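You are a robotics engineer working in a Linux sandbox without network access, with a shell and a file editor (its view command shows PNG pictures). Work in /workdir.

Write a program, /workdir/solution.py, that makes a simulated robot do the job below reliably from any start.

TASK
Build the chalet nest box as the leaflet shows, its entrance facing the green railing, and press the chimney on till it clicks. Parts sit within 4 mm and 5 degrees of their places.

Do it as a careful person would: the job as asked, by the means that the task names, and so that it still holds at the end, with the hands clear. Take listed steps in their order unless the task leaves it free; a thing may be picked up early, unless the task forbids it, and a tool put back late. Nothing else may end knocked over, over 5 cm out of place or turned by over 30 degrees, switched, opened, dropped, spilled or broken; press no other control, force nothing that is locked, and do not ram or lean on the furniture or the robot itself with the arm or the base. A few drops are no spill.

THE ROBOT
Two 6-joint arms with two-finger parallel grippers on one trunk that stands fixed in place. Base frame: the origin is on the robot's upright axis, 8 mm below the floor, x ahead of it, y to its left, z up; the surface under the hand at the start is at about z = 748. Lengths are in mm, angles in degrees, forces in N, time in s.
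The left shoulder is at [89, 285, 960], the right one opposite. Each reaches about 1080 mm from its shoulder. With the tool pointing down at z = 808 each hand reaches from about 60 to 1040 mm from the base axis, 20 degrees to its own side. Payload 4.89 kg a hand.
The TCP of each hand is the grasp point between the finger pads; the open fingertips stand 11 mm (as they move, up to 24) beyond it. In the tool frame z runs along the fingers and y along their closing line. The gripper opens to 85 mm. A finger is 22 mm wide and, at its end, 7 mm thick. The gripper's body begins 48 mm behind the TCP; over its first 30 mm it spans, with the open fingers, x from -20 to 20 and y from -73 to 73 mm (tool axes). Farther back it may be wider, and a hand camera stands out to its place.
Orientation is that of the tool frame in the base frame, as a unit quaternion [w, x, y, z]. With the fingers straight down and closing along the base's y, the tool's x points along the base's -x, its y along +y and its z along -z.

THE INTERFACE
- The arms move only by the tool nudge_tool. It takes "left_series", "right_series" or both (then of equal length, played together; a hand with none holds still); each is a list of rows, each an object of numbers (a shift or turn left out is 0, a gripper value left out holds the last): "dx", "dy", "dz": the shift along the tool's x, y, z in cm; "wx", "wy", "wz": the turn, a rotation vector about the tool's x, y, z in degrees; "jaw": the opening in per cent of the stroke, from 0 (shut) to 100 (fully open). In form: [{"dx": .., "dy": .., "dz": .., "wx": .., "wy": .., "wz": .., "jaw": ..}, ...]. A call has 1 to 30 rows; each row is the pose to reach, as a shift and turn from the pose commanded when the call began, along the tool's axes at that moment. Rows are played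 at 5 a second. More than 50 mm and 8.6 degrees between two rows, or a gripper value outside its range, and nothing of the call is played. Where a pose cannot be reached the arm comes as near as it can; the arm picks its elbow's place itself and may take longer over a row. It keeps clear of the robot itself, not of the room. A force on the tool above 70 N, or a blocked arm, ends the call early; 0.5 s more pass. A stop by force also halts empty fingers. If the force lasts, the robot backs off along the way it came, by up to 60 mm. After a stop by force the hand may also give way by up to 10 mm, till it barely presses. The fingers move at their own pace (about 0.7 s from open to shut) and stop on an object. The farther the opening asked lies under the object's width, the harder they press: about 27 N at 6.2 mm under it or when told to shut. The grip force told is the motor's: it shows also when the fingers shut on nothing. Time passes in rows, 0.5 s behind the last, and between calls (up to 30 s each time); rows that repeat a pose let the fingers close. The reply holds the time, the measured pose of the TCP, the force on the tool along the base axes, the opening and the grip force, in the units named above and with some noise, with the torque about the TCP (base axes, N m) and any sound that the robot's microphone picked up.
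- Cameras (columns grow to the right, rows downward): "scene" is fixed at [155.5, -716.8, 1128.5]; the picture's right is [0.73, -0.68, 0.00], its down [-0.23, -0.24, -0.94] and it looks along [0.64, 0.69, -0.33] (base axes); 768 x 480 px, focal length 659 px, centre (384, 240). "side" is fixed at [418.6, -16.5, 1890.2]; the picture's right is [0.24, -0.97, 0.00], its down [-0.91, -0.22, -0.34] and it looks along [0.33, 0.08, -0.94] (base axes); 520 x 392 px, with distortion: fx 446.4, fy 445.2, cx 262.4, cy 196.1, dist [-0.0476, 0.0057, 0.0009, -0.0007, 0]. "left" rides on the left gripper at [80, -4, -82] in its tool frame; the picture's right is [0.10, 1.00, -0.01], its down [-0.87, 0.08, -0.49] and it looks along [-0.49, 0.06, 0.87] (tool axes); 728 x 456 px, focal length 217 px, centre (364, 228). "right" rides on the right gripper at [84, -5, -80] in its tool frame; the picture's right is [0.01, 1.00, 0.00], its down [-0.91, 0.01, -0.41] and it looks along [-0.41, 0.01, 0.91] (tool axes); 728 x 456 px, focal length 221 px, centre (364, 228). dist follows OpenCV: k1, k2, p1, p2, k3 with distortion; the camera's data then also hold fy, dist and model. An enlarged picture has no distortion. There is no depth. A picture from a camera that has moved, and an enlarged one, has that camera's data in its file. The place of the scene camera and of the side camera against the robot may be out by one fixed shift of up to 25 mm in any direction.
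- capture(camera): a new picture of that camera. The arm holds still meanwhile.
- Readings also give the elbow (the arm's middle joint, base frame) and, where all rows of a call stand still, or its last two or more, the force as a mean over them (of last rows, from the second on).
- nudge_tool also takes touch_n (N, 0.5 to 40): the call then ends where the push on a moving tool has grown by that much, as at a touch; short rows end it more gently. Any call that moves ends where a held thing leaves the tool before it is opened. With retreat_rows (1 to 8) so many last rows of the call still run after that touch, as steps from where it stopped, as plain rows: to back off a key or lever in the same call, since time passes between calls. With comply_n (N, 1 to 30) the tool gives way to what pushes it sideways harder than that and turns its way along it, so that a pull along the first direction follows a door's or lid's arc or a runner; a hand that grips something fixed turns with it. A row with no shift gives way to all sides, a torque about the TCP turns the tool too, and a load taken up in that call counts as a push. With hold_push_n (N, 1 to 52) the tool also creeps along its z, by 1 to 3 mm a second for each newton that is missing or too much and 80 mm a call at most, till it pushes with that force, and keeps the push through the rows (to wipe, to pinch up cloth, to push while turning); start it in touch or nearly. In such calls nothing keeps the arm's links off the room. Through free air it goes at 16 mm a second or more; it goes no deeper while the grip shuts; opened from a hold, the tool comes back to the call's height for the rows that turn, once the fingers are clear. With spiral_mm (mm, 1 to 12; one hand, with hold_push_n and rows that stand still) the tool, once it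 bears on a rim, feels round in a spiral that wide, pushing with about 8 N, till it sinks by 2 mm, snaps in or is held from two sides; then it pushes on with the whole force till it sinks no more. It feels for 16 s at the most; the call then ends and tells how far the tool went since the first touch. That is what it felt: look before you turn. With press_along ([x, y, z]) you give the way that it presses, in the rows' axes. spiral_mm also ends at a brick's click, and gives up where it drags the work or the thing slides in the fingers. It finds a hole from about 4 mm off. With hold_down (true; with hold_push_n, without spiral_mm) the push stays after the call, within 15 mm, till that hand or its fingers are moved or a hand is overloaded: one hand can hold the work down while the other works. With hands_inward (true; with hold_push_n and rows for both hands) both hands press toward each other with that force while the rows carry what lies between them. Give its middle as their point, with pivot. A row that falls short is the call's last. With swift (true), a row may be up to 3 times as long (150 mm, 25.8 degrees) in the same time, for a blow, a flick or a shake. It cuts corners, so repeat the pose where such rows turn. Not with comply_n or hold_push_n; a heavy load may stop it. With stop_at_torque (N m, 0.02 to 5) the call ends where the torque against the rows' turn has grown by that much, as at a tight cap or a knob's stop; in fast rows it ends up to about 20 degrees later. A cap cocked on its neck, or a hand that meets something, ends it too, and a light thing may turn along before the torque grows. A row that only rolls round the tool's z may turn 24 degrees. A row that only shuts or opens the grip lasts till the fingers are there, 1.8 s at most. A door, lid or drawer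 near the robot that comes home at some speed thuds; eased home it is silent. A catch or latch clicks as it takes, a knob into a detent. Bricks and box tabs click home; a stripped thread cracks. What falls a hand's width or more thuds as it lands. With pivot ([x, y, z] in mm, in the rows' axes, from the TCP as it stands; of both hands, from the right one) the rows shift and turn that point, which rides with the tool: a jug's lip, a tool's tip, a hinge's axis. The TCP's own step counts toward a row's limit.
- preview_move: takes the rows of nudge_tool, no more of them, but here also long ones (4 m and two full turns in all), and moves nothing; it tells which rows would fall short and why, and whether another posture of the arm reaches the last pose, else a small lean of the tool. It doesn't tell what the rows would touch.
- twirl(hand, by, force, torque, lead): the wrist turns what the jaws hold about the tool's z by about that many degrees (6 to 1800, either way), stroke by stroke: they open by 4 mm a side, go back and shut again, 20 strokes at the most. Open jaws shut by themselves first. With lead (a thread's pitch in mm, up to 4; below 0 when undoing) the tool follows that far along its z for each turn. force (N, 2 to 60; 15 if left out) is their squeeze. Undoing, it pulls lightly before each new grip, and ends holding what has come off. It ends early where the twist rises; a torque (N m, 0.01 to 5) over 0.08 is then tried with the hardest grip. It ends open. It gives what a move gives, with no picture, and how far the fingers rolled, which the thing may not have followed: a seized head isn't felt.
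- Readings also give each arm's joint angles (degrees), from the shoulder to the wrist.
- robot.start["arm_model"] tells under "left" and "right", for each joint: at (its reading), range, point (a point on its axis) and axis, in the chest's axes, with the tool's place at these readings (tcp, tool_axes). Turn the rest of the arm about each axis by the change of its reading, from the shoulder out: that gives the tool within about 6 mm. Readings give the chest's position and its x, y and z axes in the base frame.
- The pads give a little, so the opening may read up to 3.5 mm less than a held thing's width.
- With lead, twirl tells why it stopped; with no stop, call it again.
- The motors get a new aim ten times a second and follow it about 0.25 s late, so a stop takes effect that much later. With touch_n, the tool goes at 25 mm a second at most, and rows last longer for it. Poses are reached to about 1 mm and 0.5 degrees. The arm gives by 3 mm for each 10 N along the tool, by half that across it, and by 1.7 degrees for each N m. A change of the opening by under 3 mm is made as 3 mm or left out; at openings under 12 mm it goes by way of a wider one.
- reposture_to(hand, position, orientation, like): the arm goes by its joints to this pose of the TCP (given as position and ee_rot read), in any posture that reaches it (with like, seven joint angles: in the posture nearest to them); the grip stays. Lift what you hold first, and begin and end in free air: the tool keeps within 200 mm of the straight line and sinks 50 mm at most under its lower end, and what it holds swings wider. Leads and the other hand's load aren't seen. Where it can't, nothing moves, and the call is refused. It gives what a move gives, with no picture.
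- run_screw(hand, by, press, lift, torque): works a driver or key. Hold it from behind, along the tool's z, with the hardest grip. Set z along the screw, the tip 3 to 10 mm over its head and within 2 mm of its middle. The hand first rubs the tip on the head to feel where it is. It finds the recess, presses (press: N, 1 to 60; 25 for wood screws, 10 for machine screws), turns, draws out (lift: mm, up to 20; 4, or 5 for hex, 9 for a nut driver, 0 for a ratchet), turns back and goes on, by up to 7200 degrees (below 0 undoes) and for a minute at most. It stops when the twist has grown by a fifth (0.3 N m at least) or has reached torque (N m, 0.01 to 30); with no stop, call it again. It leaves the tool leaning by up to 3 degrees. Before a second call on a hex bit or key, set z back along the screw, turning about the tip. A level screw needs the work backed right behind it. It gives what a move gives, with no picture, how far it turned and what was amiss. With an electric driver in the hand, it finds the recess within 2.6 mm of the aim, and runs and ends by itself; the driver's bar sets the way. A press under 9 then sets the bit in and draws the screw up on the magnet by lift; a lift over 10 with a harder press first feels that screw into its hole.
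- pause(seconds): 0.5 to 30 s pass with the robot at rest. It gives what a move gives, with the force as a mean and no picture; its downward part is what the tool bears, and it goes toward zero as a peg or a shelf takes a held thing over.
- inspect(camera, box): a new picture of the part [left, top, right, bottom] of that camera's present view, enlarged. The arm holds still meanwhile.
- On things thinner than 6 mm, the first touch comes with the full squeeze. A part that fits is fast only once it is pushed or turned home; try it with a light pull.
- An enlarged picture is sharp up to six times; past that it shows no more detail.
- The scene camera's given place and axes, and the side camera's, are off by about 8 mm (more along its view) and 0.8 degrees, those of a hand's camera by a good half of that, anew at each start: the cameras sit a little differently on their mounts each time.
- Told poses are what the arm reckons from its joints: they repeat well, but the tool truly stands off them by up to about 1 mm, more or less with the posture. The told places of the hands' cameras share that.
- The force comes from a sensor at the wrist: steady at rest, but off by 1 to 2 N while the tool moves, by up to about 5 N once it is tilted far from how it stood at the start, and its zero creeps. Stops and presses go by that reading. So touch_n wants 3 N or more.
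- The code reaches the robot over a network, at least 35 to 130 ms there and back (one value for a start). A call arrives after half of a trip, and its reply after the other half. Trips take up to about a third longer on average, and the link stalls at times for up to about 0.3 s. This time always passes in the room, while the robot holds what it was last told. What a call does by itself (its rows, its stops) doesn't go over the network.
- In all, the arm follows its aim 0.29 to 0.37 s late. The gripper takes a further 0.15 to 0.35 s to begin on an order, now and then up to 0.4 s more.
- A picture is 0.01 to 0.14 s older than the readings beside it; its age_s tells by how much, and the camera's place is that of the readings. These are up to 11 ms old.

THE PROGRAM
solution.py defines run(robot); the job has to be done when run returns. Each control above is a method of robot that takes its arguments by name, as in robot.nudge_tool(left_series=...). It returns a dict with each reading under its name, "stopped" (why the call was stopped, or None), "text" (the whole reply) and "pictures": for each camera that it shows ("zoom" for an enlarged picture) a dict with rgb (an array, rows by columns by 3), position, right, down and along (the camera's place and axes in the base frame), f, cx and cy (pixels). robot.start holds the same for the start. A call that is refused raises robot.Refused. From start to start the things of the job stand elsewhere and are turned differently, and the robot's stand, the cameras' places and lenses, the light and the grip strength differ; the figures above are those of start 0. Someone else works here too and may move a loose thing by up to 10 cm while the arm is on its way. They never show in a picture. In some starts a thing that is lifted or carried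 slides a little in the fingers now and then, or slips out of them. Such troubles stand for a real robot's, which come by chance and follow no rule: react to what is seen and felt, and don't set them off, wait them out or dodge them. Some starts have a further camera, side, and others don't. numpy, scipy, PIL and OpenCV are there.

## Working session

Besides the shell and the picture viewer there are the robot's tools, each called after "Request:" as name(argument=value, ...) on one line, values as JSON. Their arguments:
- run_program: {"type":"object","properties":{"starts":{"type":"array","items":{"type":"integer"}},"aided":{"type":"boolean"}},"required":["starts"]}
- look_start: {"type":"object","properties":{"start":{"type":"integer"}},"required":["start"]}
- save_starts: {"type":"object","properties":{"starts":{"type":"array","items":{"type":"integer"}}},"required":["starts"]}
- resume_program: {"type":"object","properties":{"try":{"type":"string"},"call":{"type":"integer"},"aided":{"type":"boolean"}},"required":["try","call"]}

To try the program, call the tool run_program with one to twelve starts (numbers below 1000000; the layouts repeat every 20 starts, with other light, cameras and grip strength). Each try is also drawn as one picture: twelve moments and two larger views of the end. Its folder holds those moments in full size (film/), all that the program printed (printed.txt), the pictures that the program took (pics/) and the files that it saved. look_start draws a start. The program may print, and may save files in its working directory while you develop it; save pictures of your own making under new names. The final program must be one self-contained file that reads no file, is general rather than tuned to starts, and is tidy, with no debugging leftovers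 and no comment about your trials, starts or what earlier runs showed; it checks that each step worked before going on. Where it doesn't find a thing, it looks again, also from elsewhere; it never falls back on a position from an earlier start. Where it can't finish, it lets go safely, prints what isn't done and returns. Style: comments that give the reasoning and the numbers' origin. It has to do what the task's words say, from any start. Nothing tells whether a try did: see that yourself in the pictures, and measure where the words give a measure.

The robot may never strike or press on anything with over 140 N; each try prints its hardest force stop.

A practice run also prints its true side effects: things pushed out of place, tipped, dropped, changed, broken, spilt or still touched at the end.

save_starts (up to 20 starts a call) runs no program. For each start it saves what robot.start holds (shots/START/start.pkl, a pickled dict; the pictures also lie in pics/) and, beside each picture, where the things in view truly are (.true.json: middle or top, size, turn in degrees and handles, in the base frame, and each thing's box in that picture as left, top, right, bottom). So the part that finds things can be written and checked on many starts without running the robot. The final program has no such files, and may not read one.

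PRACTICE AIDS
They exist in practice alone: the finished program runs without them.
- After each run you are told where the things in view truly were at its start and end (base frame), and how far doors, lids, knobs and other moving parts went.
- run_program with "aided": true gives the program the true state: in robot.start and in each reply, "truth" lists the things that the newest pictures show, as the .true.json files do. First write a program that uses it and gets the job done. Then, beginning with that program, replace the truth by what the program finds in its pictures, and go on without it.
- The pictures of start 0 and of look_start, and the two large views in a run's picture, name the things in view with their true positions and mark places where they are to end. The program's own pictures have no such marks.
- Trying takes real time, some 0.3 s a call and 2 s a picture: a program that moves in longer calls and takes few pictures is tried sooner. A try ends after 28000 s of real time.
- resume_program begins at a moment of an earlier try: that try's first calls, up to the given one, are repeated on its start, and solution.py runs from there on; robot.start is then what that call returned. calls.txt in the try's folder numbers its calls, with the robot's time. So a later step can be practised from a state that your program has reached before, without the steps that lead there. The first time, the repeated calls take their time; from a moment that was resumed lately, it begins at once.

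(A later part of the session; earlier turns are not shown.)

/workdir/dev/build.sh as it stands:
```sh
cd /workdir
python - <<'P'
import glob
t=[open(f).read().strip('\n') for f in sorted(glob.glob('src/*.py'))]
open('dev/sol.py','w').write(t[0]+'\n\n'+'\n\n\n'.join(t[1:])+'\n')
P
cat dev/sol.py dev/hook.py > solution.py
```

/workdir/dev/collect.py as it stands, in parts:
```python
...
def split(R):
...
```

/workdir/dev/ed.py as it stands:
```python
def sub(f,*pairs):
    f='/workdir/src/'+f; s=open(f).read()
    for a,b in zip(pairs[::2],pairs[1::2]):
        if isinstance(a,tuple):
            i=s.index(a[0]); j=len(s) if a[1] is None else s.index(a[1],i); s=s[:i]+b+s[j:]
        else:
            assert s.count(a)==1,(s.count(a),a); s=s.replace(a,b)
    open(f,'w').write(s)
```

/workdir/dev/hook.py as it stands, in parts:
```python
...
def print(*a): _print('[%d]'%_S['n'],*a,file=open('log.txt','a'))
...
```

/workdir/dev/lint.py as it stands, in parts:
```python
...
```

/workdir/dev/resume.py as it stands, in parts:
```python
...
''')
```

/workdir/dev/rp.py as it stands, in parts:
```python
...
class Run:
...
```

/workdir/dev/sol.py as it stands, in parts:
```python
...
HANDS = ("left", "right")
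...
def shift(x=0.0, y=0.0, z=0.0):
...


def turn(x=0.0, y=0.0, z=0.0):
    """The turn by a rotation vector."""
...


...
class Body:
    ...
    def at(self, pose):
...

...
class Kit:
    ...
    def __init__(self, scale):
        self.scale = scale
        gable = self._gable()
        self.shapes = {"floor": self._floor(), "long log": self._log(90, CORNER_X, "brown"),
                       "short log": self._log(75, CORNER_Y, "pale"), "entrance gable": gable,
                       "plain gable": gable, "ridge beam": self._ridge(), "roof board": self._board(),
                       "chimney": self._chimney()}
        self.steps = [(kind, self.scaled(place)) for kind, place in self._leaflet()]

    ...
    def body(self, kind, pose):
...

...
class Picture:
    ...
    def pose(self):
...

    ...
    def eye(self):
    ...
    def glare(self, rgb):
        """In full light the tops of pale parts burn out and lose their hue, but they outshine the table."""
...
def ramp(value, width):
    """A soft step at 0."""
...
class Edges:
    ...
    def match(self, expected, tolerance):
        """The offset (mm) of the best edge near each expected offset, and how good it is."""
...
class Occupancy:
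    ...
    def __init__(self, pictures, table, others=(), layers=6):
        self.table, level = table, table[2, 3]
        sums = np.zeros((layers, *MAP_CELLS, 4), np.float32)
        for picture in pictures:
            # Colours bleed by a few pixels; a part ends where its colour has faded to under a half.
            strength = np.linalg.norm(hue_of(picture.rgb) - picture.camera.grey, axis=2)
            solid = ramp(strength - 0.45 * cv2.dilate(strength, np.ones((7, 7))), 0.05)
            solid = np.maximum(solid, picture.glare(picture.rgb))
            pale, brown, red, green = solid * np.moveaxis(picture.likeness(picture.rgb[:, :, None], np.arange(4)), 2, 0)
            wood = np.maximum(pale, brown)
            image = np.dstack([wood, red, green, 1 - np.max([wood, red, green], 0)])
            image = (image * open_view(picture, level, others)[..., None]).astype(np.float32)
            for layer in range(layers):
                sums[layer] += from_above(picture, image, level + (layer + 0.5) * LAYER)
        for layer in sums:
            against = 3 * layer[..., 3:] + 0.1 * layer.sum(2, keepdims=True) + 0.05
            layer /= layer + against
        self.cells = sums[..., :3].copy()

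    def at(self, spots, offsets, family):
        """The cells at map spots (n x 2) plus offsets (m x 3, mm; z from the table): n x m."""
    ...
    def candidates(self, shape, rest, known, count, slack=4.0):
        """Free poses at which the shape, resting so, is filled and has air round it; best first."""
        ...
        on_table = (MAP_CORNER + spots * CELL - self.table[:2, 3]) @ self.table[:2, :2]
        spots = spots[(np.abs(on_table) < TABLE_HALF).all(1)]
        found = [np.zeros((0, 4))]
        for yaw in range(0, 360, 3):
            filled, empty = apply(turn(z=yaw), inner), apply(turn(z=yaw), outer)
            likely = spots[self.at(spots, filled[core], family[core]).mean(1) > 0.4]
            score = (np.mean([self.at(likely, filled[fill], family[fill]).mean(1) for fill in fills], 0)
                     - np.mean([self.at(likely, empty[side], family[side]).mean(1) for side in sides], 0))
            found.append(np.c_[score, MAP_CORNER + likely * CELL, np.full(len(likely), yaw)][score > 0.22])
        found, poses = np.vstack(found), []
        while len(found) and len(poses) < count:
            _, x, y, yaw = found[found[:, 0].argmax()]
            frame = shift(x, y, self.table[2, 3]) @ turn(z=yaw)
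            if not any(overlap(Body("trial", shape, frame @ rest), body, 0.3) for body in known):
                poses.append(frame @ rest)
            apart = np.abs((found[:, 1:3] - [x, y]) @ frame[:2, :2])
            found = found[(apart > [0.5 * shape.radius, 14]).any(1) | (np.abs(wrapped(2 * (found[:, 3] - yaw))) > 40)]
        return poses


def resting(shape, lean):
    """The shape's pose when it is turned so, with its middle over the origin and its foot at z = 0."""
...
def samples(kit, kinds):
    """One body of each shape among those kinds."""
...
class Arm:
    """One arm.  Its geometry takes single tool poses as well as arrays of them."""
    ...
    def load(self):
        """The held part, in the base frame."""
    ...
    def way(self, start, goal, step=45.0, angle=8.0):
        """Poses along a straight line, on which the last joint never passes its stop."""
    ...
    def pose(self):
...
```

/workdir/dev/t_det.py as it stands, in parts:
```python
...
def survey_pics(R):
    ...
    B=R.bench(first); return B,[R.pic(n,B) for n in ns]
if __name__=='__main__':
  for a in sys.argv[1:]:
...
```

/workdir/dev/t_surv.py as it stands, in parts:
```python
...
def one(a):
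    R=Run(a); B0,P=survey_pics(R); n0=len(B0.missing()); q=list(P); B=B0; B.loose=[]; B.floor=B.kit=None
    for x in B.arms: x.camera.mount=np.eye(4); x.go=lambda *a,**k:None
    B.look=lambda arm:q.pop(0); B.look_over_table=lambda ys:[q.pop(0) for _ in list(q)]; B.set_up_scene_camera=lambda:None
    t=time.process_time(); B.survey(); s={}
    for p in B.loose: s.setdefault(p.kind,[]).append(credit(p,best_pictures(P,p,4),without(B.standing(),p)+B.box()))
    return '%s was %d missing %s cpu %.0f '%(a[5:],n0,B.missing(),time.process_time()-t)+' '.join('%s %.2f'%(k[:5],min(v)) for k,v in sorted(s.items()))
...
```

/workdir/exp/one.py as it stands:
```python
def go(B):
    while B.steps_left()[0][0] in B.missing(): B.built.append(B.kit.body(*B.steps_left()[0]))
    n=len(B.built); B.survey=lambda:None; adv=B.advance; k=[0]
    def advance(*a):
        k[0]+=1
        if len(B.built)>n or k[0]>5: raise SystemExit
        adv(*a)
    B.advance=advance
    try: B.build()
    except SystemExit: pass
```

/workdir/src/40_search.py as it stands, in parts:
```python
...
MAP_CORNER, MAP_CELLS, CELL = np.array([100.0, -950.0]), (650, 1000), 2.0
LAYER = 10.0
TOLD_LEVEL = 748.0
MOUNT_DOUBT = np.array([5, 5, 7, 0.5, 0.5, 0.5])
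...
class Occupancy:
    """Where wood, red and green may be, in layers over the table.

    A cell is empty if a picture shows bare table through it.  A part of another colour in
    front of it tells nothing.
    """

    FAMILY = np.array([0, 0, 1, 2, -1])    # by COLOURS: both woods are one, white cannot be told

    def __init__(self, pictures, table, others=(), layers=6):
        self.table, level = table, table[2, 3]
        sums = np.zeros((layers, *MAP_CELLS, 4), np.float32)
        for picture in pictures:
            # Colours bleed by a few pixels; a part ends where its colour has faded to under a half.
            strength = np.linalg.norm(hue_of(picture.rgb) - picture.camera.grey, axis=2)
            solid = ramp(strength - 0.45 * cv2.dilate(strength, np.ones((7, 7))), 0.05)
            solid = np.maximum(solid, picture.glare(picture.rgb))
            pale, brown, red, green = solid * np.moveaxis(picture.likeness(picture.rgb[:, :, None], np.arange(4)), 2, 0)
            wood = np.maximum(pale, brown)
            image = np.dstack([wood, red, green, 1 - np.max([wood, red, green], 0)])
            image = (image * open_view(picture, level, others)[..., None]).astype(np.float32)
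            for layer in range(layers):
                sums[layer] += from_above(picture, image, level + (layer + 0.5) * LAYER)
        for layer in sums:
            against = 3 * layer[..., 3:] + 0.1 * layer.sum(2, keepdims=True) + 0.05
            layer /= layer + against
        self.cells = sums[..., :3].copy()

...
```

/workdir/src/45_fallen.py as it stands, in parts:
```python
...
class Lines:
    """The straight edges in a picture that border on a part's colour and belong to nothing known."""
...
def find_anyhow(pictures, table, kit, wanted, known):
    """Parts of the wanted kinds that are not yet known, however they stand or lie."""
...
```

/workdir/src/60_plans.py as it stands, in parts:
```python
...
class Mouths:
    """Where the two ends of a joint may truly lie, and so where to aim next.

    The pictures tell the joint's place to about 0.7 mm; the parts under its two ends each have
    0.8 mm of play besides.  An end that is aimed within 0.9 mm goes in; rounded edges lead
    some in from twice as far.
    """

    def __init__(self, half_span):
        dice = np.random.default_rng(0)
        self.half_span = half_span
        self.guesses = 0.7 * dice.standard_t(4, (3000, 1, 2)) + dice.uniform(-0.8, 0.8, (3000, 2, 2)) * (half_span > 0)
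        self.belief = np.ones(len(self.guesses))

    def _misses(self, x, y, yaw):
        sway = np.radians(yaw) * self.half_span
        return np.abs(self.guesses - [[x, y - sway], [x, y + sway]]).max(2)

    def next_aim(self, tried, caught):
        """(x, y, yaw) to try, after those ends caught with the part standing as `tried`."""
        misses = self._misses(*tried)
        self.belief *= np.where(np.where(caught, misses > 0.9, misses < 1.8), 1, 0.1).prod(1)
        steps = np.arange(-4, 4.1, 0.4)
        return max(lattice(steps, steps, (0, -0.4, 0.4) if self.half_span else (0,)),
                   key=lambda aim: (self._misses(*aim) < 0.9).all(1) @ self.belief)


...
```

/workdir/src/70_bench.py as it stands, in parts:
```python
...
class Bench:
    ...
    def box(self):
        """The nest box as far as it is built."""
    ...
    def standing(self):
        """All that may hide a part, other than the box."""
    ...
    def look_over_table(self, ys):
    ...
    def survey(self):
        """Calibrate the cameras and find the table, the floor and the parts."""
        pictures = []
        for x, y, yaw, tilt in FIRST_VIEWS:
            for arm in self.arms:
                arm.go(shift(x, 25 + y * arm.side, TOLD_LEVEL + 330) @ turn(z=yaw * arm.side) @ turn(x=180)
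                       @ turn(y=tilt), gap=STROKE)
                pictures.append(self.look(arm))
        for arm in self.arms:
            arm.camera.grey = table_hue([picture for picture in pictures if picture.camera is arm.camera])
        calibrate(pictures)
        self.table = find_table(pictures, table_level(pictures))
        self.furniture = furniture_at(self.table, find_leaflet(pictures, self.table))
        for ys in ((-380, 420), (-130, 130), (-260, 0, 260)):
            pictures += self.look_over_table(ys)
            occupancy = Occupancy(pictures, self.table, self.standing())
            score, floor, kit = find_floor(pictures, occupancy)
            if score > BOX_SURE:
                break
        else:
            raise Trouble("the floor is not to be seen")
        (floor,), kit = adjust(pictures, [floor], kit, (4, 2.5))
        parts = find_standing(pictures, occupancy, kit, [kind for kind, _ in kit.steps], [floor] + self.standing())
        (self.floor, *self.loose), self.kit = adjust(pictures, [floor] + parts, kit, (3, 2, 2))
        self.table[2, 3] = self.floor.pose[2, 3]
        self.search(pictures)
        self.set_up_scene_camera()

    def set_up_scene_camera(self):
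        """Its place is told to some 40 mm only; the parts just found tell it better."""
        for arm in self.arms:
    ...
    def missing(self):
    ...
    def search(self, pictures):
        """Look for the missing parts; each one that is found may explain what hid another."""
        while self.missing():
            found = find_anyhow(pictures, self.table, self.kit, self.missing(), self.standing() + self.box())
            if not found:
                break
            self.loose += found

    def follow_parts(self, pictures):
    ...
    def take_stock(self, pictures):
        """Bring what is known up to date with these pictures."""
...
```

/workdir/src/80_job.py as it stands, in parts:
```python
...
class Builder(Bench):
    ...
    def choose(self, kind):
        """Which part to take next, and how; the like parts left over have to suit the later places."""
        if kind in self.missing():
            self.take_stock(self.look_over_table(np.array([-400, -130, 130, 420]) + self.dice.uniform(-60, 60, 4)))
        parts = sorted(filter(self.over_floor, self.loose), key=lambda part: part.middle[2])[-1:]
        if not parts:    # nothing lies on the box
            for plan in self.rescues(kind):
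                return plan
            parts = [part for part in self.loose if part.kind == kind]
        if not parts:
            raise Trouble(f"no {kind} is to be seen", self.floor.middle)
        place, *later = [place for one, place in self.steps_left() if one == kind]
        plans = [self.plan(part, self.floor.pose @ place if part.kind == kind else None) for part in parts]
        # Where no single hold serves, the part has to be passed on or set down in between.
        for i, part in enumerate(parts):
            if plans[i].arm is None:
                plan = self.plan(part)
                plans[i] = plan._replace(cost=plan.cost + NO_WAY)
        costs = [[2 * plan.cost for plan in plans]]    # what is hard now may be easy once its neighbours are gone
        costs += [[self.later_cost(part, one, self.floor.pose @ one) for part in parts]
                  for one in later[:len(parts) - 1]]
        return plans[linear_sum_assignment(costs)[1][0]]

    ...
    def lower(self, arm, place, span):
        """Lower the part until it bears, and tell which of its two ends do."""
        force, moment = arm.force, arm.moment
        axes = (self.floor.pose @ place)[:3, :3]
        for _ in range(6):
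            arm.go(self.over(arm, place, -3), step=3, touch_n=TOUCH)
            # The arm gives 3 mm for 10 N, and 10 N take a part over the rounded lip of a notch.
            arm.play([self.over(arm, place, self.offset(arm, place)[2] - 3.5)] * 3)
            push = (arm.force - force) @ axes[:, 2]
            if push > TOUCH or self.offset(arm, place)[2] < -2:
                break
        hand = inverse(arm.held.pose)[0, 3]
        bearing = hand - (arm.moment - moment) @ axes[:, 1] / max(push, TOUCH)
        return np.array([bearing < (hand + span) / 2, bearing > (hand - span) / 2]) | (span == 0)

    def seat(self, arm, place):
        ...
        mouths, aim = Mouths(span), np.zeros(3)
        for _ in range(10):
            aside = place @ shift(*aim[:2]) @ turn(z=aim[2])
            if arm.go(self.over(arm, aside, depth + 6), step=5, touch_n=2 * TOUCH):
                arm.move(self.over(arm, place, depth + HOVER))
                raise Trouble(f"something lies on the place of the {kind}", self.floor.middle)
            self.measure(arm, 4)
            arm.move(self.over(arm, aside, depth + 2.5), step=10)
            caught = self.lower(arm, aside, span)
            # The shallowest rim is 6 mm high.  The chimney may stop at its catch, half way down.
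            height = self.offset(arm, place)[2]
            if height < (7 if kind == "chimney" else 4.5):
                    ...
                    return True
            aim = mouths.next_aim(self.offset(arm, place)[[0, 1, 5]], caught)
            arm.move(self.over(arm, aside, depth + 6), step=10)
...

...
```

View /workdir/v/a.jpg

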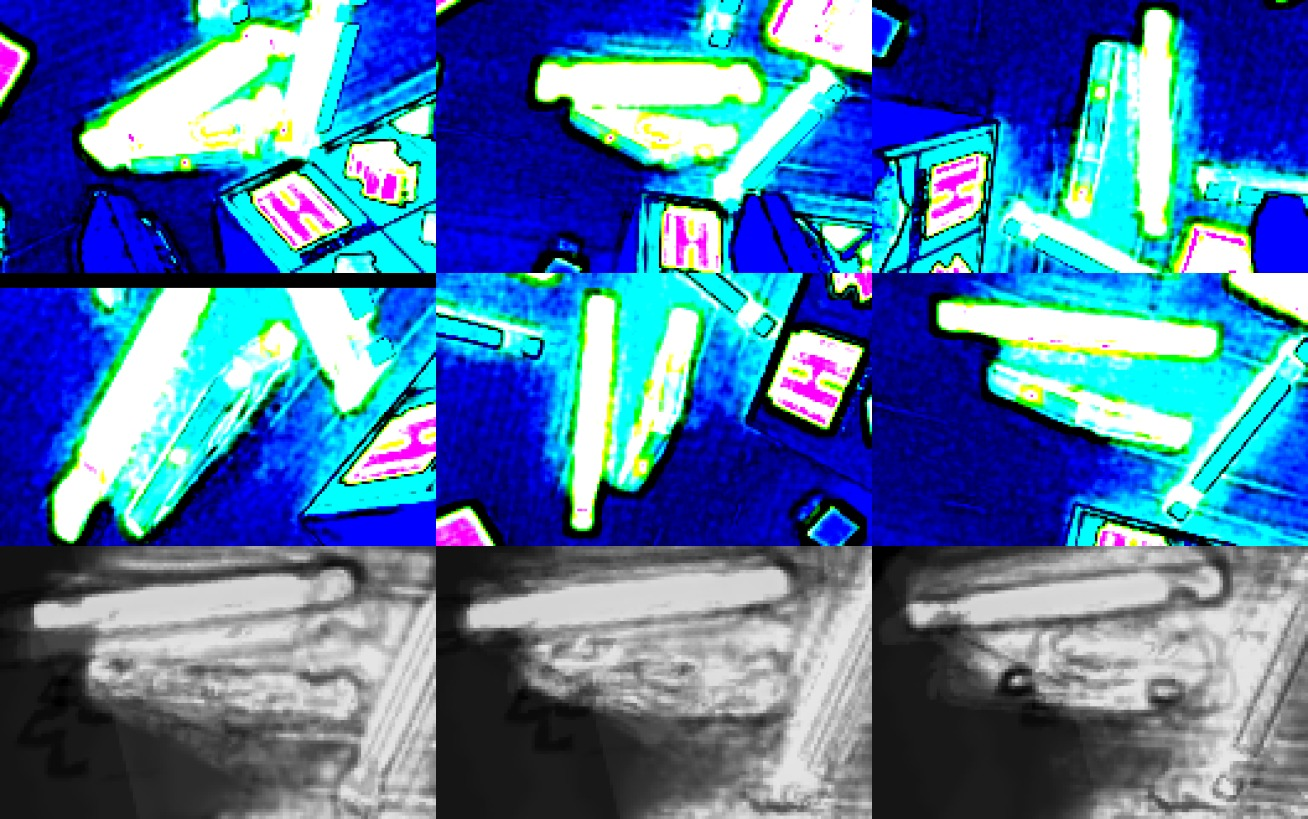

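```bash
cd /workdir && sed -n 73,86p src/30_vision.py; grep -n -B4 -A4 "^SECTORS" src/*.py; grep -n -A3 "^def ramp" src/*.py; grep -n "likeness(" src/*.py | cut -c1-170; sed -n 12,40p dev/t_det.py; sed -n '/^def find_anyhow/,$p' src/45_fallen.py
```

```text
    def table_red(self):
        """The red of the table where it is well lit; the exposure differs from picture to picture."""
        rgb = self.rgb[::6, ::6].reshape(-1, 3)
        bare = (np.linalg.norm(hue_of(rgb) - self.camera.grey, axis=1) < 0.06) & (rgb[:, 1] > 60)
        return np.percentile(rgb[bare, 0], 85) if bare.mean() > 0.05 else 255

    def glare(self, rgb):
        """In full light the tops of pale parts burn out and lose their hue, but they outshine the table."""
        return ramp(rgb[..., 0] - min(1.15 * self.table_red, 243), 12)


def ramp(value, width):
    """A soft step at 0."""
src/20_kit.py-6-
src/20_kit.py-7-# A hue is (log red/green, log green/blue), less that of the grey table.  Each material has a
src/20_kit.py-8-# sector of that plane: (least and most strength, least and most angle).  The sectors are wide,
src/20_kit.py-9-# since light and paint vary; parts are told apart by their shape.
src/20_kit.py:10:SECTORS = {"pale": (0.075, 0.55, -10, 115), "brown": (0.15, 1.00, 0, 92), "red": (0.27, 1.50, -35, 52),
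src/20_kit.py-11-           "green": (0.12, 1.00, 112, 195), "white": (-1.0, 0.25, -400, 400), "grey": (-1.0, 0.12, -400, 400)}
src/20_kit.py-12-COLOURS = list(SECTORS)
src/20_kit.py-13-
src/20_kit.py-14-THICK = (-7.0, 7.0)                    # logs, gables and ridge beam alike
src/30_vision.py:85:def ramp(value, width):
src/30_vision.py-86-    """A soft step at 0."""
src/30_vision.py-87-    return np.clip(value / width + 0.5, 0, 1)
src/30_vision.py-88-
src/30_vision.py:63:    def likeness(self, rgb, colour):
src/30_vision.py:123:        inside = picture.likeness(np.roll(rgb, 2, 1), shape.edge_colour[self.index][:, None])
src/30_vision.py:237:            votes += list(picture.likeness(rgb, shape.skin_colour[seen]))
src/40_search.py:50:            pale, brown, red, green = solid * np.moveaxis(picture.likeness(picture.rgb[:, :, None], np.arange(4)), 2, 0)
src/40_search.py:195:        bare = cv2.erode(picture.likeness(cv2.blur(picture.rgb, (3, 3)), COLOURS.index("grey")), np.ones((9, 9)))
src/45_fallen.py:21:        coloured = picture.likeness(beside[..., None, :], np.arange(4)).mean(2).max((0, 2)) > 0.5
    print(a,'missing',B.missing())
    for kind in ('plain gable',):
        sh=kit.shapes[kind]; C=occ.candidates(sh,resting(sh),20)
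        for t in T:
            if 'gable' not in t.kind: continue
            t.pose[2,3]=B.table[2,3]
            oth=without(T,t)+B.furniture[:1]
            v=best_pictures(P,t,4); tf=fit(t,v,oth,ON_TABLE,(3,3,0,0,0,2))
            print(' ',t.kind,t.middle,'true sup %.2f %.2f'%(support(tf,v,B.furniture[:1]+B.box()),support(tf,v,oth)),'shade',ring_shade(tf,best_pictures(P,tf,10),oth,kit.scale),'ncand',len(C))
            for i,c in enumerate(C):
                d=as_six(inverse(t.pose)@c)
                if np.abs(d[:2]).max()<40:
                    b=fit(kit.body(kind,c),v,B.furniture[:1]+B.box(),ON_TABLE,(8,4,0,0,0,400/sh.radius)); print('    cand',i,d[[0,1,5]],'->',as_six(inverse(t.pose)@b.pose)[[0,1,5]],'%.2f'%support(b,v,B.furniture[:1]+B.box()))
def find_anyhow(pictures, table, kit, wanted, known):
    """Parts of the wanted kinds that are not yet known, however they stand or lie."""
    occupancy, sights = Occupancy(pictures, table, known), [Lines(picture, known) for picture in pictures[-8:]]
    lines, guesses = lines_in_space(sights, table, known), []
    for body in samples(kit, wanted):
        rolls = {"roof board": (0,), "chimney": (0, 90, 180)}.get(body.kind, (0, 90))
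        guesses += guesses_on_table(occupancy, pictures, known, body, rolls, 6)
        guesses += [fit(guess, best_pictures(pictures, guess, 4), known, FREE)
                    for guess in guesses_by_lines(sights, lines, known, table[2, 3], body)]
    return sift(guesses, pictures, kit, wanted, known, fallen=True)
```

```bash
cd /workdir && cat > exp/g3.py <<'E'
import sys; sys.path.insert(0,'dev')
from t_det import *
import sol,inspect
from multiprocessing import Pool
src=inspect.getsource(sol.Occupancy).replace('_, x, y, yaw = found','sc, x, y, yaw = found').replace('poses.append(frame @ rest)','poses.append((sc,frame @ rest))').replace('score > 0.22','score > 0.1')
def variant(extra):
    ns=dict(vars(sol)); exec(src.replace("            solid = np.maximum(solid, picture.glare(picture.rgb))\n","            "+extra+"\n            solid = np.maximum(solid, picture.glare(picture.rgb))\n"),ns); return ns['Occupancy']
VAR=[variant('pass'),
     variant('solid *= np.maximum(ramp(strength-0.17,0.08), ramp(picture.rgb[...,0]-picture.table_red,20))'),
     variant('solid *= np.maximum(ramp(strength-0.22,0.1), ramp(picture.rgb[...,0]-picture.table_red,20))'),
     variant('solid *= np.maximum(ramp(strength-0.13,0.2), ramp(picture.rgb[...,0]-picture.table_red,20))')]
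def one(d):
    R=Run(d); B,P=survey_pics(R); kit=B.kit; parts=list(B.loose)
    if 'start244' in d: parts.append(kit.body('entrance gable',shift(772,-193.7,B.table[2,3])@turn(z=-94)))
    out=[]
    for V in VAR:
        occ=V(P,B.table,B.furniture[:1]); s=[]
        for b in samples(kit,[p.kind for p in parts]):
            C=occ.candidates(b.shape,resting(b.shape,np.eye(4)),[B.floor]+B.furniture[:1],25)
            for p in parts:
                if p.shape is b.shape:
                    s.append((max([sc for sc,c in C if np.linalg.norm(b.at(c).middle-p.middle)<20 and (b.kind=='chimney' or abs(c[:3,0]@p.pose[:3,0])>.985)]+[0]),p.kind))
        out.append(s)
    return d,out
if __name__=='__main__':
    D=[x for a in sys.argv[1:] for x in sorted(glob.glob('runs/'+a+'_*'))]; res=[]
    with Pool(2) as P:
        for d,o in P.imap(one,D): res.append((d,o))
    pickle.dump(res,open('exp/g3.pkl','wb'))
    for v in range(len(VAR)):
        print('variant',v,' | '.join('%s %s'%(k,np.percentile([s for d,o in res for s,kk in o[v] if k in kk],[0,2,5,15,50]).round(2).tolist()) for k in ('long','short','gable','ridge','roof','chimney')))
E
time python exp/g3.py 046 044 037
```

```text
Still running in the background as job /tmp/bash_jobs.1000/9cce9f6efb2d (pid 11512).
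```

```bash
cat /tmp/bash_jobs.1000/9cce9f6efb2d/stdout; cd /workdir; python - <<'E'
import pickle,numpy as np
res=pickle.load(open('exp/g3.pkl','rb'))
for d,o in res:
    m=[min(s for s,k in v if k!='chimney') for v in o]
    if min(m)<0.36: print(d,np.round(m,2),[min((s,k) for s,k in v if k!='chimney')[1] for v in o])
E
```

```text
variant 0 long [0.0, 0.36, 0.47, 0.54, 0.59] | short [0.0, 0.08, 0.45, 0.5, 0.56] | gable [0.0, 0.03, 0.35, 0.4, 0.44] | ridge [0.53, 0.53, 0.53, 0.6, 0.66] | roof [0.45, 0.46, 0.46, 0.48, 0.5] | chimney [0.61, 0.7, 0.77, 0.8, 0.83]
variant 1 long [0.0, 0.41, 0.47, 0.54, 0.6] | short [0.0, 0.07, 0.35, 0.5, 0.57] | gable [0.29, 0.36, 0.38, 0.43, 0.47] | ridge [0.51, 0.52, 0.54, 0.58, 0.65] | roof [0.45, 0.46, 0.46, 0.48, 0.5] | chimney [0.61, 0.7, 0.77, 0.8, 0.83]
variant 2 long [0.38, 0.45, 0.49, 0.55, 0.6] | short [0.0, 0.0, 0.0, 0.35, 0.52] | gable [0.0, 0.0, 0.0, 0.29, 0.42] | ridge [0.45, 0.46, 0.48, 0.52, 0.64] | roof [0.45, 0.46, 0.46, 0.48, 0.5] | chimney [0.61, 0.69, 0.76, 0.8, 0.83]
variant 3 long [0.26, 0.4, 0.47, 0.54, 0.59] | short [0.0, 0.31, 0.38, 0.49, 0.56] | gable [0.0, 0.04, 0.37, 0.41, 0.45] | ridge [0.51, 0.52, 0.53, 0.59, 0.65] | roof [0.45, 0.46, 0.46, 0.48, 0.5] | chimney [0.61, 0.7, 0.77, 0.8, 0.83]
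runs/046_start171 [0.4  0.45 0.   0.45] ['entrance gable', 'roof board', 'short log', 'plain gable']
runs/046_start240 [0.37 0.42 0.35 0.4 ] ['entrance gable', 'plain gable', 'plain gable', 'entrance gable']
runs/046_start241 [0.43 0.44 0.31 0.43] ['plain gable', 'plain gable', 'entrance gable', 'plain gable']
runs/046_start243 [0.42 0.37 0.   0.42] ['entrance gable', 'short log', 'short log', 'short log']
runs/046_start244 [0 0 0 0] ['entrance gable', 'long log', 'entrance gable', 'entrance gable']
runs/046_start246 [0.44 0.45 0.33 0.45] ['plain gable', 'entrance gable', 'short log', 'entrance gable']
runs/046_start247 [0.29 0.44 0.   0.37] ['entrance gable', 'entrance gable', 'plain gable', 'entrance gable']
runs/046_start249 [0.48 0.48 0.28 0.48] ['roof board', 'roof board', 'plain gable', 'roof board']
runs/046_start250 [0.37 0.35 0.34 0.36] ['short log', 'short log', 'short log', 'short log']
runs/044_start226 [0.47 0.42 0.   0.41] ['plain gable', 'entrance gable', 'entrance gable', 'entrance gable']
runs/044_start228 [0.42 0.38 0.   0.38] ['entrance gable', 'plain gable', 'plain gable', 'plain gable']
runs/044_start233 [0.45 0.46 0.31 0.46] ['plain gable', 'plain gable', 'short log', 'plain gable']
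runs/044_start234 [0.45 0.5  0.36 0.48] ['entrance gable', 'entrance gable', 'plain gable', 'entrance gable']
runs/037_start207 [0.42 0.   0.   0.35] ['entrance gable', 'short log', 'short log', 'short log']
runs/037_start219 [0.   0.36 0.   0.  ] ['entrance gable', 'entrance gable', 'entrance gable', 'entrance gable']
```

```bash
cd /workdir && grep -n "layers" src/*.py | cut -c1-140; python - <<'E'
import sys; sys.path.insert(0,'dev')
from ed import sub
sub('40_search.py','''    front of it tells nothing.
    """
''','''    front of it tells nothing.  Light thrown back by the wood colours the shade between close
    parts: what is darker than the table and less strong in hue than `tint` counts as bare.
    """
''','def __init__(self, pictures, table, others=(), layers=6):','def __init__(self, pictures, table, others, tint=0.0):',
'np.zeros((layers, *MAP_CELLS, 4)','np.zeros((LAYERS, *MAP_CELLS, 4)','for layer in range(layers):','for layer in range(LAYERS):',
'LAYER = 10.0\n','LAYERS, LAYER = 6, 10.0\n',
'''            solid = np.maximum(solid, picture.glare(picture.rgb))
''','''            solid *= np.maximum(ramp(strength - tint, 0.08), ramp(picture.rgb[..., 0] - picture.table_red, 20))
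            solid = np.maximum(solid, picture.glare(picture.rgb))
''')
sub('45_fallen.py','def find_anyhow(pictures, table, kit, wanted, known):','def find_anyhow(pictures, table, kit, wanted, known, tint):',
'''    occupancy, sights = Occupancy(pictures, table, known), [Lines(picture, known) for picture in pictures[-8:]]
''','''    occupancy, sights = Occupancy(pictures, table, known, tint), [Lines(picture, known) for picture in pictures[-8:]]
''')
sub('70_bench.py','''        while self.missing():
            found = find_anyhow(pictures, self.table, self.kit, self.missing(), self.standing() + self.box())
            if not found:
                break
            self.loose += found
''','''        for tint in (0, 0.17):    # the shade's hue is up to 0.17 strong, that of a pale part's side about 0.35
            while self.missing():
                found = find_anyhow(pictures, self.table, self.kit, self.missing(), self.standing() + self.box(), tint)
                if not found:
                    break
                self.loose += found

    def search_table(self):
        """Look over the whole table, from other places each time."""
        self.take_stock(self.look_over_table(np.array([-400, -130, 130, 420]) + self.dice.uniform(-60, 60, 4)))
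''','''        self.search(pictures)
        self.set_up_scene_camera()
''','''        self.search(pictures)
        if self.missing():    # a part that is not known might be knocked over
            self.search_table()
        self.set_up_scene_camera()
''')
sub('80_job.py','''            self.take_stock(self.look_over_table(np.array([-400, -130, 130, 420]) + self.dice.uniform(-60, 60, 4)))
''','''            self.search_table()
''')
E
sh dev/build.sh; python dev/lint.py; sed -i 's/B.set_up_scene_camera=lambda:None/B.set_up_scene_camera=B.search_table=lambda:None/' dev/t_surv.py; python dev/t_surv.py 046_244 037_219; awk -F'[][]' '$2>=36 && $2<=125' runs/046_start243/log.txt | cut -c1-170
```

```text
src/40_search.py:34:    """Where wood, red and green may be, in layers over the table.
src/40_search.py:42:    def __init__(self, pictures, table, others=(), layers=6):
src/40_search.py:44:        sums = np.zeros((layers, *MAP_CELLS, 4), np.float32)
src/40_search.py:54:            for layer in range(layers):
2385 lines []
046_start244 was 1 missing [] cpu 166 chimn 0.81 entra 0.70 long  0.65 plain 0.78 ridge 0.78 roof  0.86 short 0.57
037_start219 was 0 missing [] cpu 37 chimn 0.71 entra 0.71 long  0.73 plain 0.74 ridge 0.88 roof  0.82 short 0.71
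[37] survey scale 0.944 table [723.5 117.7 750.9  13.5] leaflet [202.5  51.8   0.1] missing [] [array([ 7.1, -2.5,  6.2, -0.6,  0. ,  0.1]), array([-2.9,  4.7,  6.1,  0.4
[37] PICK long log [682.5 361.8 766.4] left cost 13 pitch -0 lean 0 gap 25 [-0.   0.  38.2]
[39]   sight True 0.87 0.70 0.45
[41]   sight True 0.85 0.67 0.36
[44]   picked d [-0.8  0.1  0.2  0.  -0.  -0.2] gap 13.3 sup 0.36
[47]   meas floor [ 0.8  1.5 -0.8  0.3] held [ 0.2 -0.1  0.9  0.  -0.2  0. ] sup 0.58 box 0.57
[50]   meas floor [ 0.3  0.3 -0.3  0. ] held [-0.3 -0.3 -0.3  0.  -0.1  0. ] sup 0.60 box 0.54
[53]   down [ 0.9  1.2  6.1  0.  -0.1  0.1] aim [0. 0. 0.] F [-2.2  3.9  6. ] [False  True]
[57]   meas floor [-0.4 -0.4 -0.1  0.1] held [ 0.4 -0.1  0.2  0.  -0.1  0. ] sup 0.65 box 0.57
[60]   down [ 0.3  0.6  6.8  0.4 -0.2  0.1] aim [-0.  0.  0.] F [-1.6  3.4  6.8] [ True  True]
[64]   meas floor [ 0.4  0.  -0.2 -0.1] held [-0.5  0.2 -0.8  0.   0.   0. ] sup 0.62 box 0.55
[67]   down [ 0.4  0.8  6.2  0.2 -0.   0.2] aim [-0.4  0.   0. ] F [-1.9  3.7  6.6] [ True  True]
[71]   meas floor [-0.3 -0.9 -0.2  0.1] held [ 0.3 -0.   0.3  0.   0.   0. ] sup 0.64 box 0.54
[74]   down [ 0.4 -0.3  7.1  0.1  0.1  0.2] aim [-0.  -0.8  0. ] F [-1.8  1.6  6.2] [ True  True]
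[78]   meas floor [ 0.2  0.5 -0.2 -0. ] held [-0.  -0.1  0.   0.  -0.2  0. ] sup 0.66 box 0.54
[81]   down [-0.3  0.1 15.6 -0.   0.1  0.1] aim [2. 0. 0.] F [-5.6  1.1  6.7] [ True  True]
[85]   meas floor [ 0.2 -0.1  0.1 -0.1] held [ 0.1  0.2 -0.   0.  -0.1  0. ] sup 0.72 box 0.53
[88]   down [ 1.1  0.7 14.4  0.2 -0.5 -0. ] aim [-1.2  0.   0. ] F [2.4 3.8 4.8] [ True  True]
[92]   meas floor [ 0.   0.1  0.  -0. ] held [ 0.1 -0.2 -0.1  0.   0.1  0. ] sup 0.69 box 0.53
[95]   down [ 1.1  0.7 14.1  0.3 -0.3  0. ] aim [-1.2  0.   0. ] F [1.7 2.9 5.4] [ True  True]
[99]   meas floor [-0.1 -0.  -0.1  0. ] held [-0.2  0.3 -0.1  0.  -0.1  0. ] sup 0.66 box 0.54
[104]   down [ 0.5  0.2  7.  -0.  -0.1 -0. ] aim [-1.2 -0.4  0. ] F [0.9 3.8 6.4] [ True  True]
[108]   meas floor [ 0.6 -0.3 -0.3 -0.3] held [ 0.3 -0.   0.2  0.  -0.1  0. ] sup 0.68 box 0.53
[113]   down [ 0.5 -0.5 -1.5 -0.  -0.2  0. ] aim [-0.   2.4  0. ] F [-0.2 -0.3  5.9] [False  True]
[116]   meas floor [-0.  -1.  -1.1 -0.2] held [-0.3 -0.2 -0.7  0.  -0.1  0. ] sup 0.74 box 0.62
[120]   confirm 0.78 [-0.5 -0.8 -1.  -0.1  0.3  0. ] box 0.58 
[120] PICK long log [626.9 303.  766.4] left cost 12 pitch -0 lean 0 gap 25 [-0.   0.  38.2]
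[122]   sight True 0.87 0.72 0.48
[124]   sight True 0.86 0.69 0.37
```

```bash
cd /workdir && cat > exp/f1.py <<'E'
import sys; sys.path.insert(0,'dev')
from rp import *
import re,collections
rows=[]; cnt=collections.defaultdict(list)
for d in sorted(sum([glob.glob('runs/%s_*'%k) for k in ('021','026','037','044','046')],[])):
    R=Run(d); seq=[]
    for l in open(d+'/log.txt'):
        m=re.match(r'\[(\d+)\]\s+down \[(.*?)\] aim \[(.*?)\] F \[(.*?)\] \[(.*?)\]',l)
        if 'PICK' in l: seq=[]
        if 'would not go' in l: print(d,l.strip())
        if not m: continue
        n=int(m[1]); off,aim,F=[np.array(m[i].split(),float) for i in (2,3,4)]
        k=max(k for k in R.S if k<n); s=R.S[k]; i=0 if s['held'][0] else 1
        a=Arm(types.SimpleNamespace(start=R.start),HANDS[i]); a.reading=s['reading'][i]; ax=(a.pose@s['held'][i][1])[:3,:3]; kind=s['held'][i][0]
        f=(F-a.force)@ax; pos=aim[:2]+off[:2]
        if off[2]<4.5:
            cnt[kind].append(len(seq))
            for p,ff,h in seq: rows.append((kind,*(pos+f[:2]*.3-p),*ff[:2],h))
            seq=[]
        else: seq.append((pos,f,off[2]))
for k,v in cnt.items(): print(k,np.bincount(v))
for k in cnt:
    A=np.array([r[1:] for r in rows if r[0]==k])
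    if not len(A): continue
    for ax in (0,1):
        out=[]
        for lo,hi in ((0,1),(1,2),(2,3),(3,20)):
            m=(abs(A[:,2+ax])>=lo)&(abs(A[:,2+ax])<hi); v=A[m,ax]*np.sign(A[m,2+ax])
            out.append('%d-%dN n=%d pos=%d neg=%d med %.1f'%(lo,hi,m.sum(),(v>0.15).sum(),(v<-.15).sum(),np.median(v) if len(v) else 0))
        print(k,'xy'[ax],' | '.join(out))
E
python exp/f1.py
```

```text
runs/037_start200 [652] the ridge beam would not go in; going on from there
long log [278   3   0   1   0   0   0   0   1]
short log [189]
entrance gable [45]
plain gable [45]
ridge beam [33 12  5  1  1]
roof board [85]
chimney [33  5  0  0  0  1]
long log x 0-1N n=8 pos=1 neg=7 med -0.3 | 1-2N n=1 pos=0 neg=1 med -0.2 | 2-3N n=3 pos=2 neg=1 med 0.7 | 3-20N n=2 pos=2 neg=0 med 0.9
long log y 0-1N n=1 pos=0 neg=1 med -1.2 | 1-2N n=4 pos=4 neg=0 med 1.2 | 2-3N n=5 pos=5 neg=0 med 1.6 | 3-20N n=4 pos=4 neg=0 med 0.9
ridge beam x 0-1N n=29 pos=15 neg=11 med 0.2 | 1-2N n=0 pos=0 neg=0 med 0.0 | 2-3N n=0 pos=0 neg=0 med 0.0 | 3-20N n=0 pos=0 neg=0 med 0.0
ridge beam y 0-1N n=24 pos=12 neg=10 med 0.1 | 1-2N n=5 pos=2 neg=2 med 0.1 | 2-3N n=0 pos=0 neg=0 med 0.0 | 3-20N n=0 pos=0 neg=0 med 0.0
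chimney x 0-1N n=9 pos=5 neg=4 med 0.2 | 1-2N n=1 pos=1 neg=0 med 0.8 | 2-3N n=0 pos=0 neg=0 med 0.0 | 3-20N n=0 pos=0 neg=0 med 0.0
chimney y 0-1N n=8 pos=7 neg=1 med 3.0 | 1-2N n=2 pos=1 neg=0 med 0.2 | 2-3N n=0 pos=0 neg=0 med 0.0 | 3-20N n=0 pos=0 neg=0 med 0.0
```

```bash
cd /workdir && python - <<'E'
import sys; sys.path.insert(0,'dev')
from ed import sub
sub('80_job.py','''"""Lower the part until it bears, and tell which of its two ends do."""''','''"""Lower the part until it bears.  Which of its two ends do, and how it is thrust aside."""''',
'''            push = (arm.force - force) @ axes[:, 2]
''','''            *thrust, push = (arm.force - force) @ axes
''','''        return np.array([bearing < (hand + span) / 2, bearing > (hand - span) / 2]) | (span == 0)
''','''        return np.array([bearing < (hand + span) / 2, bearing > (hand - span) / 2]) | (span == 0), np.array(thrust)
''','caught = self.lower(arm, aside, span)','caught, thrust = self.lower(arm, aside, span)','[[0, 1, 5]], caught)','[[0, 1, 5]], caught, thrust)')
sub('60_plans.py','''    some in from twice as far.
''','''    some in from twice as far.  If they thrust the part aside by over 2 N, the joint lies that way.
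''','def next_aim(self, tried, caught):','def next_aim(self, tried, caught, thrust):',
'''        steps = np.arange(-4, 4.1, 0.4)
''','''        that_way = (self.guesses.mean(1) - tried[:2]) * thrust > 0
        self.belief *= np.where(that_way | (np.abs(thrust) < 2), 1, 0.1).prod(1)
        steps = np.arange(-4, 4.1, 0.4)
''')
E
python dev/resume.py 046_243 37 exp/one.py; python dev/lint.py
```

```text
2387 lines []
```

Request:
resume_program(try="046_start243", call=37, aided=true)

```text
start 243: the program crashed; ended at 87 s after 10 calls; force stops 0; side effects: nb long2 is still touched; picture: runs/047_start243/film.png
truly, at the start (base frame, mm): nest box floor middle [745.0, 118.0, 772.0], turned -74.0 degrees; long log middle [849.0, -56.0, 766.0], turned -75.0 degrees; long log middle [900.0, -43.0, 766.0], turned -63.0 degrees; short log middle [590.0, 479.0, 766.0], turned -163.0 degrees; short log middle [562.0, 239.0, 766.0], turned -166.0 degrees; long log middle [683.0, 362.0, 766.0], turned 23.0 degrees; long log middle [695.0, -162.0, 766.0], turned 35.0 degrees; short log middle [799.0, 590.0, 766.0], turned -97.0 degrees; short log middle [929.0, -255.0, 766.0], turned 129.0 degrees; long log middle [714.0, -83.0, 766.0], turned 28.0 degrees; long log middle [627.0, 303.0, 766.0], turned 15.0 degrees; entrance gable middle [697.0, -28.0, 776.0], turned -174.0 degrees; plain gable middle [597.0, 434.0, 776.0], turned 25.0 degrees; ridge beam middle [800.0, 349.0, 768.0], turned -101.0 degrees; roof board middle [507.0, 596.0, 758.0], turned 122.0 degrees; roof board middle [684.0, -278.0, 758.0], turned -57.0 degrees
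truly, at the end (base frame, mm): nest box floor middle [745.0, 118.0, 772.0], turned -74.0 degrees; long log middle [849.0, -56.0, 766.0], turned -75.0 degrees; long log middle [900.0, -43.0, 766.0], turned -63.0 degrees; short log middle [590.0, 479.0, 766.0], turned -163.0 degrees; short log middle [562.0, 239.0, 766.0], turned -166.0 degrees; long log middle [773.0, 73.0, 837.0], turned 16.0 degrees; long log middle [695.0, -162.0, 766.0], turned 35.0 degrees; short log middle [799.0, 590.0, 766.0], turned -97.0 degrees; short log middle [929.0, -255.0, 766.0], turned 129.0 degrees; long log middle [714.0, -83.0, 766.0], turned 28.0 degrees; long log middle [627.0, 303.0, 766.0], turned 15.0 degrees; entrance gable middle [697.0, -28.0, 776.0], turned -174.0 degrees; plain gable middle [597.0, 434.0, 776.0], turned 25.0 degrees; ridge beam middle [800.0, 349.0, 768.0], turned -101.0 degrees; roof board middle [507.0, 596.0, 758.0], turned 122.0 degrees; roof board middle [684.0, -278.0, 758.0], turned -57.0 degrees
Traceback (most recent call last):
  File "solution.py", line 2468, in run
    go(restore(Builder(r),s))
    ~~^^^^^^^^^^^^^^^^^^^^^^^
  File "solution.py", line 2462, in go
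    try: B.build()
         ~~~~~~~^^
  File "solution.py", line 2350, in build
    self.advance(*self.steps_left()[0])
    ~~~~~~~~~~~~^^^^^^^^^^^^^^^^^^^^^^^
  File "solution.py", line 2460, in advance
    adv(*a)
    ~~~^^^^
  File "solution.py", line 2323, in advance
    if not self.seat(arm, place @ twist):
           ~~~~~~~~~^^^^^^^^^^^^^^^^^^^^
  File "solution.py", line 2222, in seat
    if not self.measure(arm, 10):
           ~~~~~~~~~~~~^^^^^^^^^
  File "solution.py", line 2397, in g
    r=f(self,*a,**k)
  File "solution.py", line 2172, in measure
    side = self.side_view(part.middle, others)
  File "solution.py", line 2164, in side_view
    self.anchor(side, self.box(), others, [3, 3, 6, 0.2, 0.2, 0.2], (3, 3, 0, 0, 0, 0))
    ~~~~~~~~~~~^^^^^^^^^^^^^^^^^^^^^^^^^^^^^^^^^^^^^^^^^^^^^^^^^^^^^^^^^^^^^^^^^^^^^^^^
  File "solution.py", line 1855, in anchor
    moved = fit_motion(bodies, [picture], others, frame, doubt, search)
  File "solution.py", line 602, in fit_motion
    edges = [found for body in now for found in edges_in(pictures, body, without(now, body) + others, reach)]
                                                ~~~~~~~~^^^^^^^^^^^^^^^^^^^^^^^^^^^^^^^^^^^^^^^^^^^^^^^^^^^^
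  File "solution.py", line 582, in edges_in
    found = [Edges(picture, body, others, reach) for picture in pictures]
             ~~~~~^^^^^^^^^^^^^^^^^^^^^^^^^^^^^^
  File "solution.py", line 518, in __init__
    inside = picture.likeness(np.roll(rgb, 2, 1), shape.edge_colour[self.index][:, None])
  File "solution.py", line 461, in likeness
    hue = hue_of(rgb) - self.camera.grey
          ~~~~~~~~~~~~^~~~~~~~~~~~~~~~~~
TypeError: unsupported operand type(s) for -: 'float' and 'NoneType'
```

```bash
cd /workdir && python dev/resume.py 046_243 47 exp/one.py
```

```text
(no output)
```

Request:
resume_program(try="046_start243", call=47, aided=true)

```text
start 243: the program ran to its end; ended at 113 s after 28 calls; force stops 0; side effects: none; picture: runs/048_start243/film.png
truly, at the start (base frame, mm): nest box floor middle [745.0, 118.0, 772.0], turned -74.0 degrees; long log middle [849.0, -56.0, 766.0], turned -75.0 degrees; long log middle [900.0, -43.0, 766.0], turned -63.0 degrees; short log middle [590.0, 479.0, 766.0], turned -163.0 degrees; short log middle [562.0, 239.0, 766.0], turned -166.0 degrees; long log middle [683.0, 362.0, 766.0], turned 23.0 degrees; long log middle [695.0, -162.0, 766.0], turned 35.0 degrees; short log middle [799.0, 590.0, 766.0], turned -97.0 degrees; short log middle [929.0, -255.0, 766.0], turned 129.0 degrees; long log middle [714.0, -83.0, 766.0], turned 28.0 degrees; long log middle [627.0, 303.0, 766.0], turned 15.0 degrees; entrance gable middle [697.0, -28.0, 776.0], turned -174.0 degrees; plain gable middle [597.0, 434.0, 776.0], turned 25.0 degrees; ridge beam middle [800.0, 349.0, 768.0], turned -101.0 degrees; roof board middle [507.0, 596.0, 758.0], turned 122.0 degrees; roof board middle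 [684.0, -278.0, 758.0], turned -57.0 degrees
truly, at the end (base frame, mm): nest box floor middle [745.0, 118.0, 772.0], turned -74.0 degrees; long log middle [849.0, -56.0, 766.0], turned -75.0 degrees; long log middle [900.0, -43.0, 766.0], turned -63.0 degrees; short log middle [590.0, 479.0, 766.0], turned -163.0 degrees; short log middle [562.0, 239.0, 766.0], turned -166.0 degrees; long log middle [773.0, 72.0, 791.0], turned 16.0 degrees; long log middle [695.0, -162.0, 766.0], turned 35.0 degrees; short log middle [799.0, 590.0, 766.0], turned -97.0 degrees; short log middle [929.0, -255.0, 766.0], turned 129.0 degrees; long log middle [714.0, -83.0, 766.0], turned 28.0 degrees; long log middle [627.0, 303.0, 766.0], turned 15.0 degrees; entrance gable middle [697.0, -28.0, 776.0], turned -174.0 degrees; plain gable middle [597.0, 434.0, 776.0], turned 25.0 degrees; ridge beam middle [800.0, 349.0, 768.0], turned -101.0 degrees; roof board middle [507.0, 596.0, 758.0], turned 122.0 degrees; roof board middle [684.0, -278.0, 758.0], turned -57.0 degrees
```

```bash
cd /workdir && grep -v meas runs/048_start243/log.txt | cut -c1-170
```

```text
[56]   down [-0.1  1.4  4.9  0.4  0.4 -0.1] aim [0. 0. 0.] F [-0.8  4.   5.7] (array([ True, False]), array([0.6, 3.8]))
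[63]   down [ 0.1  0.4  6.5  0.3 -0.1  0.1] aim [-0.  0.  0.] F [-2.7  3.8  7.1] (array([ True,  True]), array([-1.1,  3.8]))
[70]   down [ 0.3 -0.8 -1.6 -0.1 -0.2 -0. ] aim [0.4 2.  0. ] F [-1.9  0.6  6. ] (array([ True,  True]), array([-0.7,  1.1]))
[75]   confirm 0.77 [-1.3 -1.4 -1.8 -0.   0.3 -0.2] box 0.58 
```

```bash
cd /workdir && sh dev/build.sh
```

```text
(no output)
```

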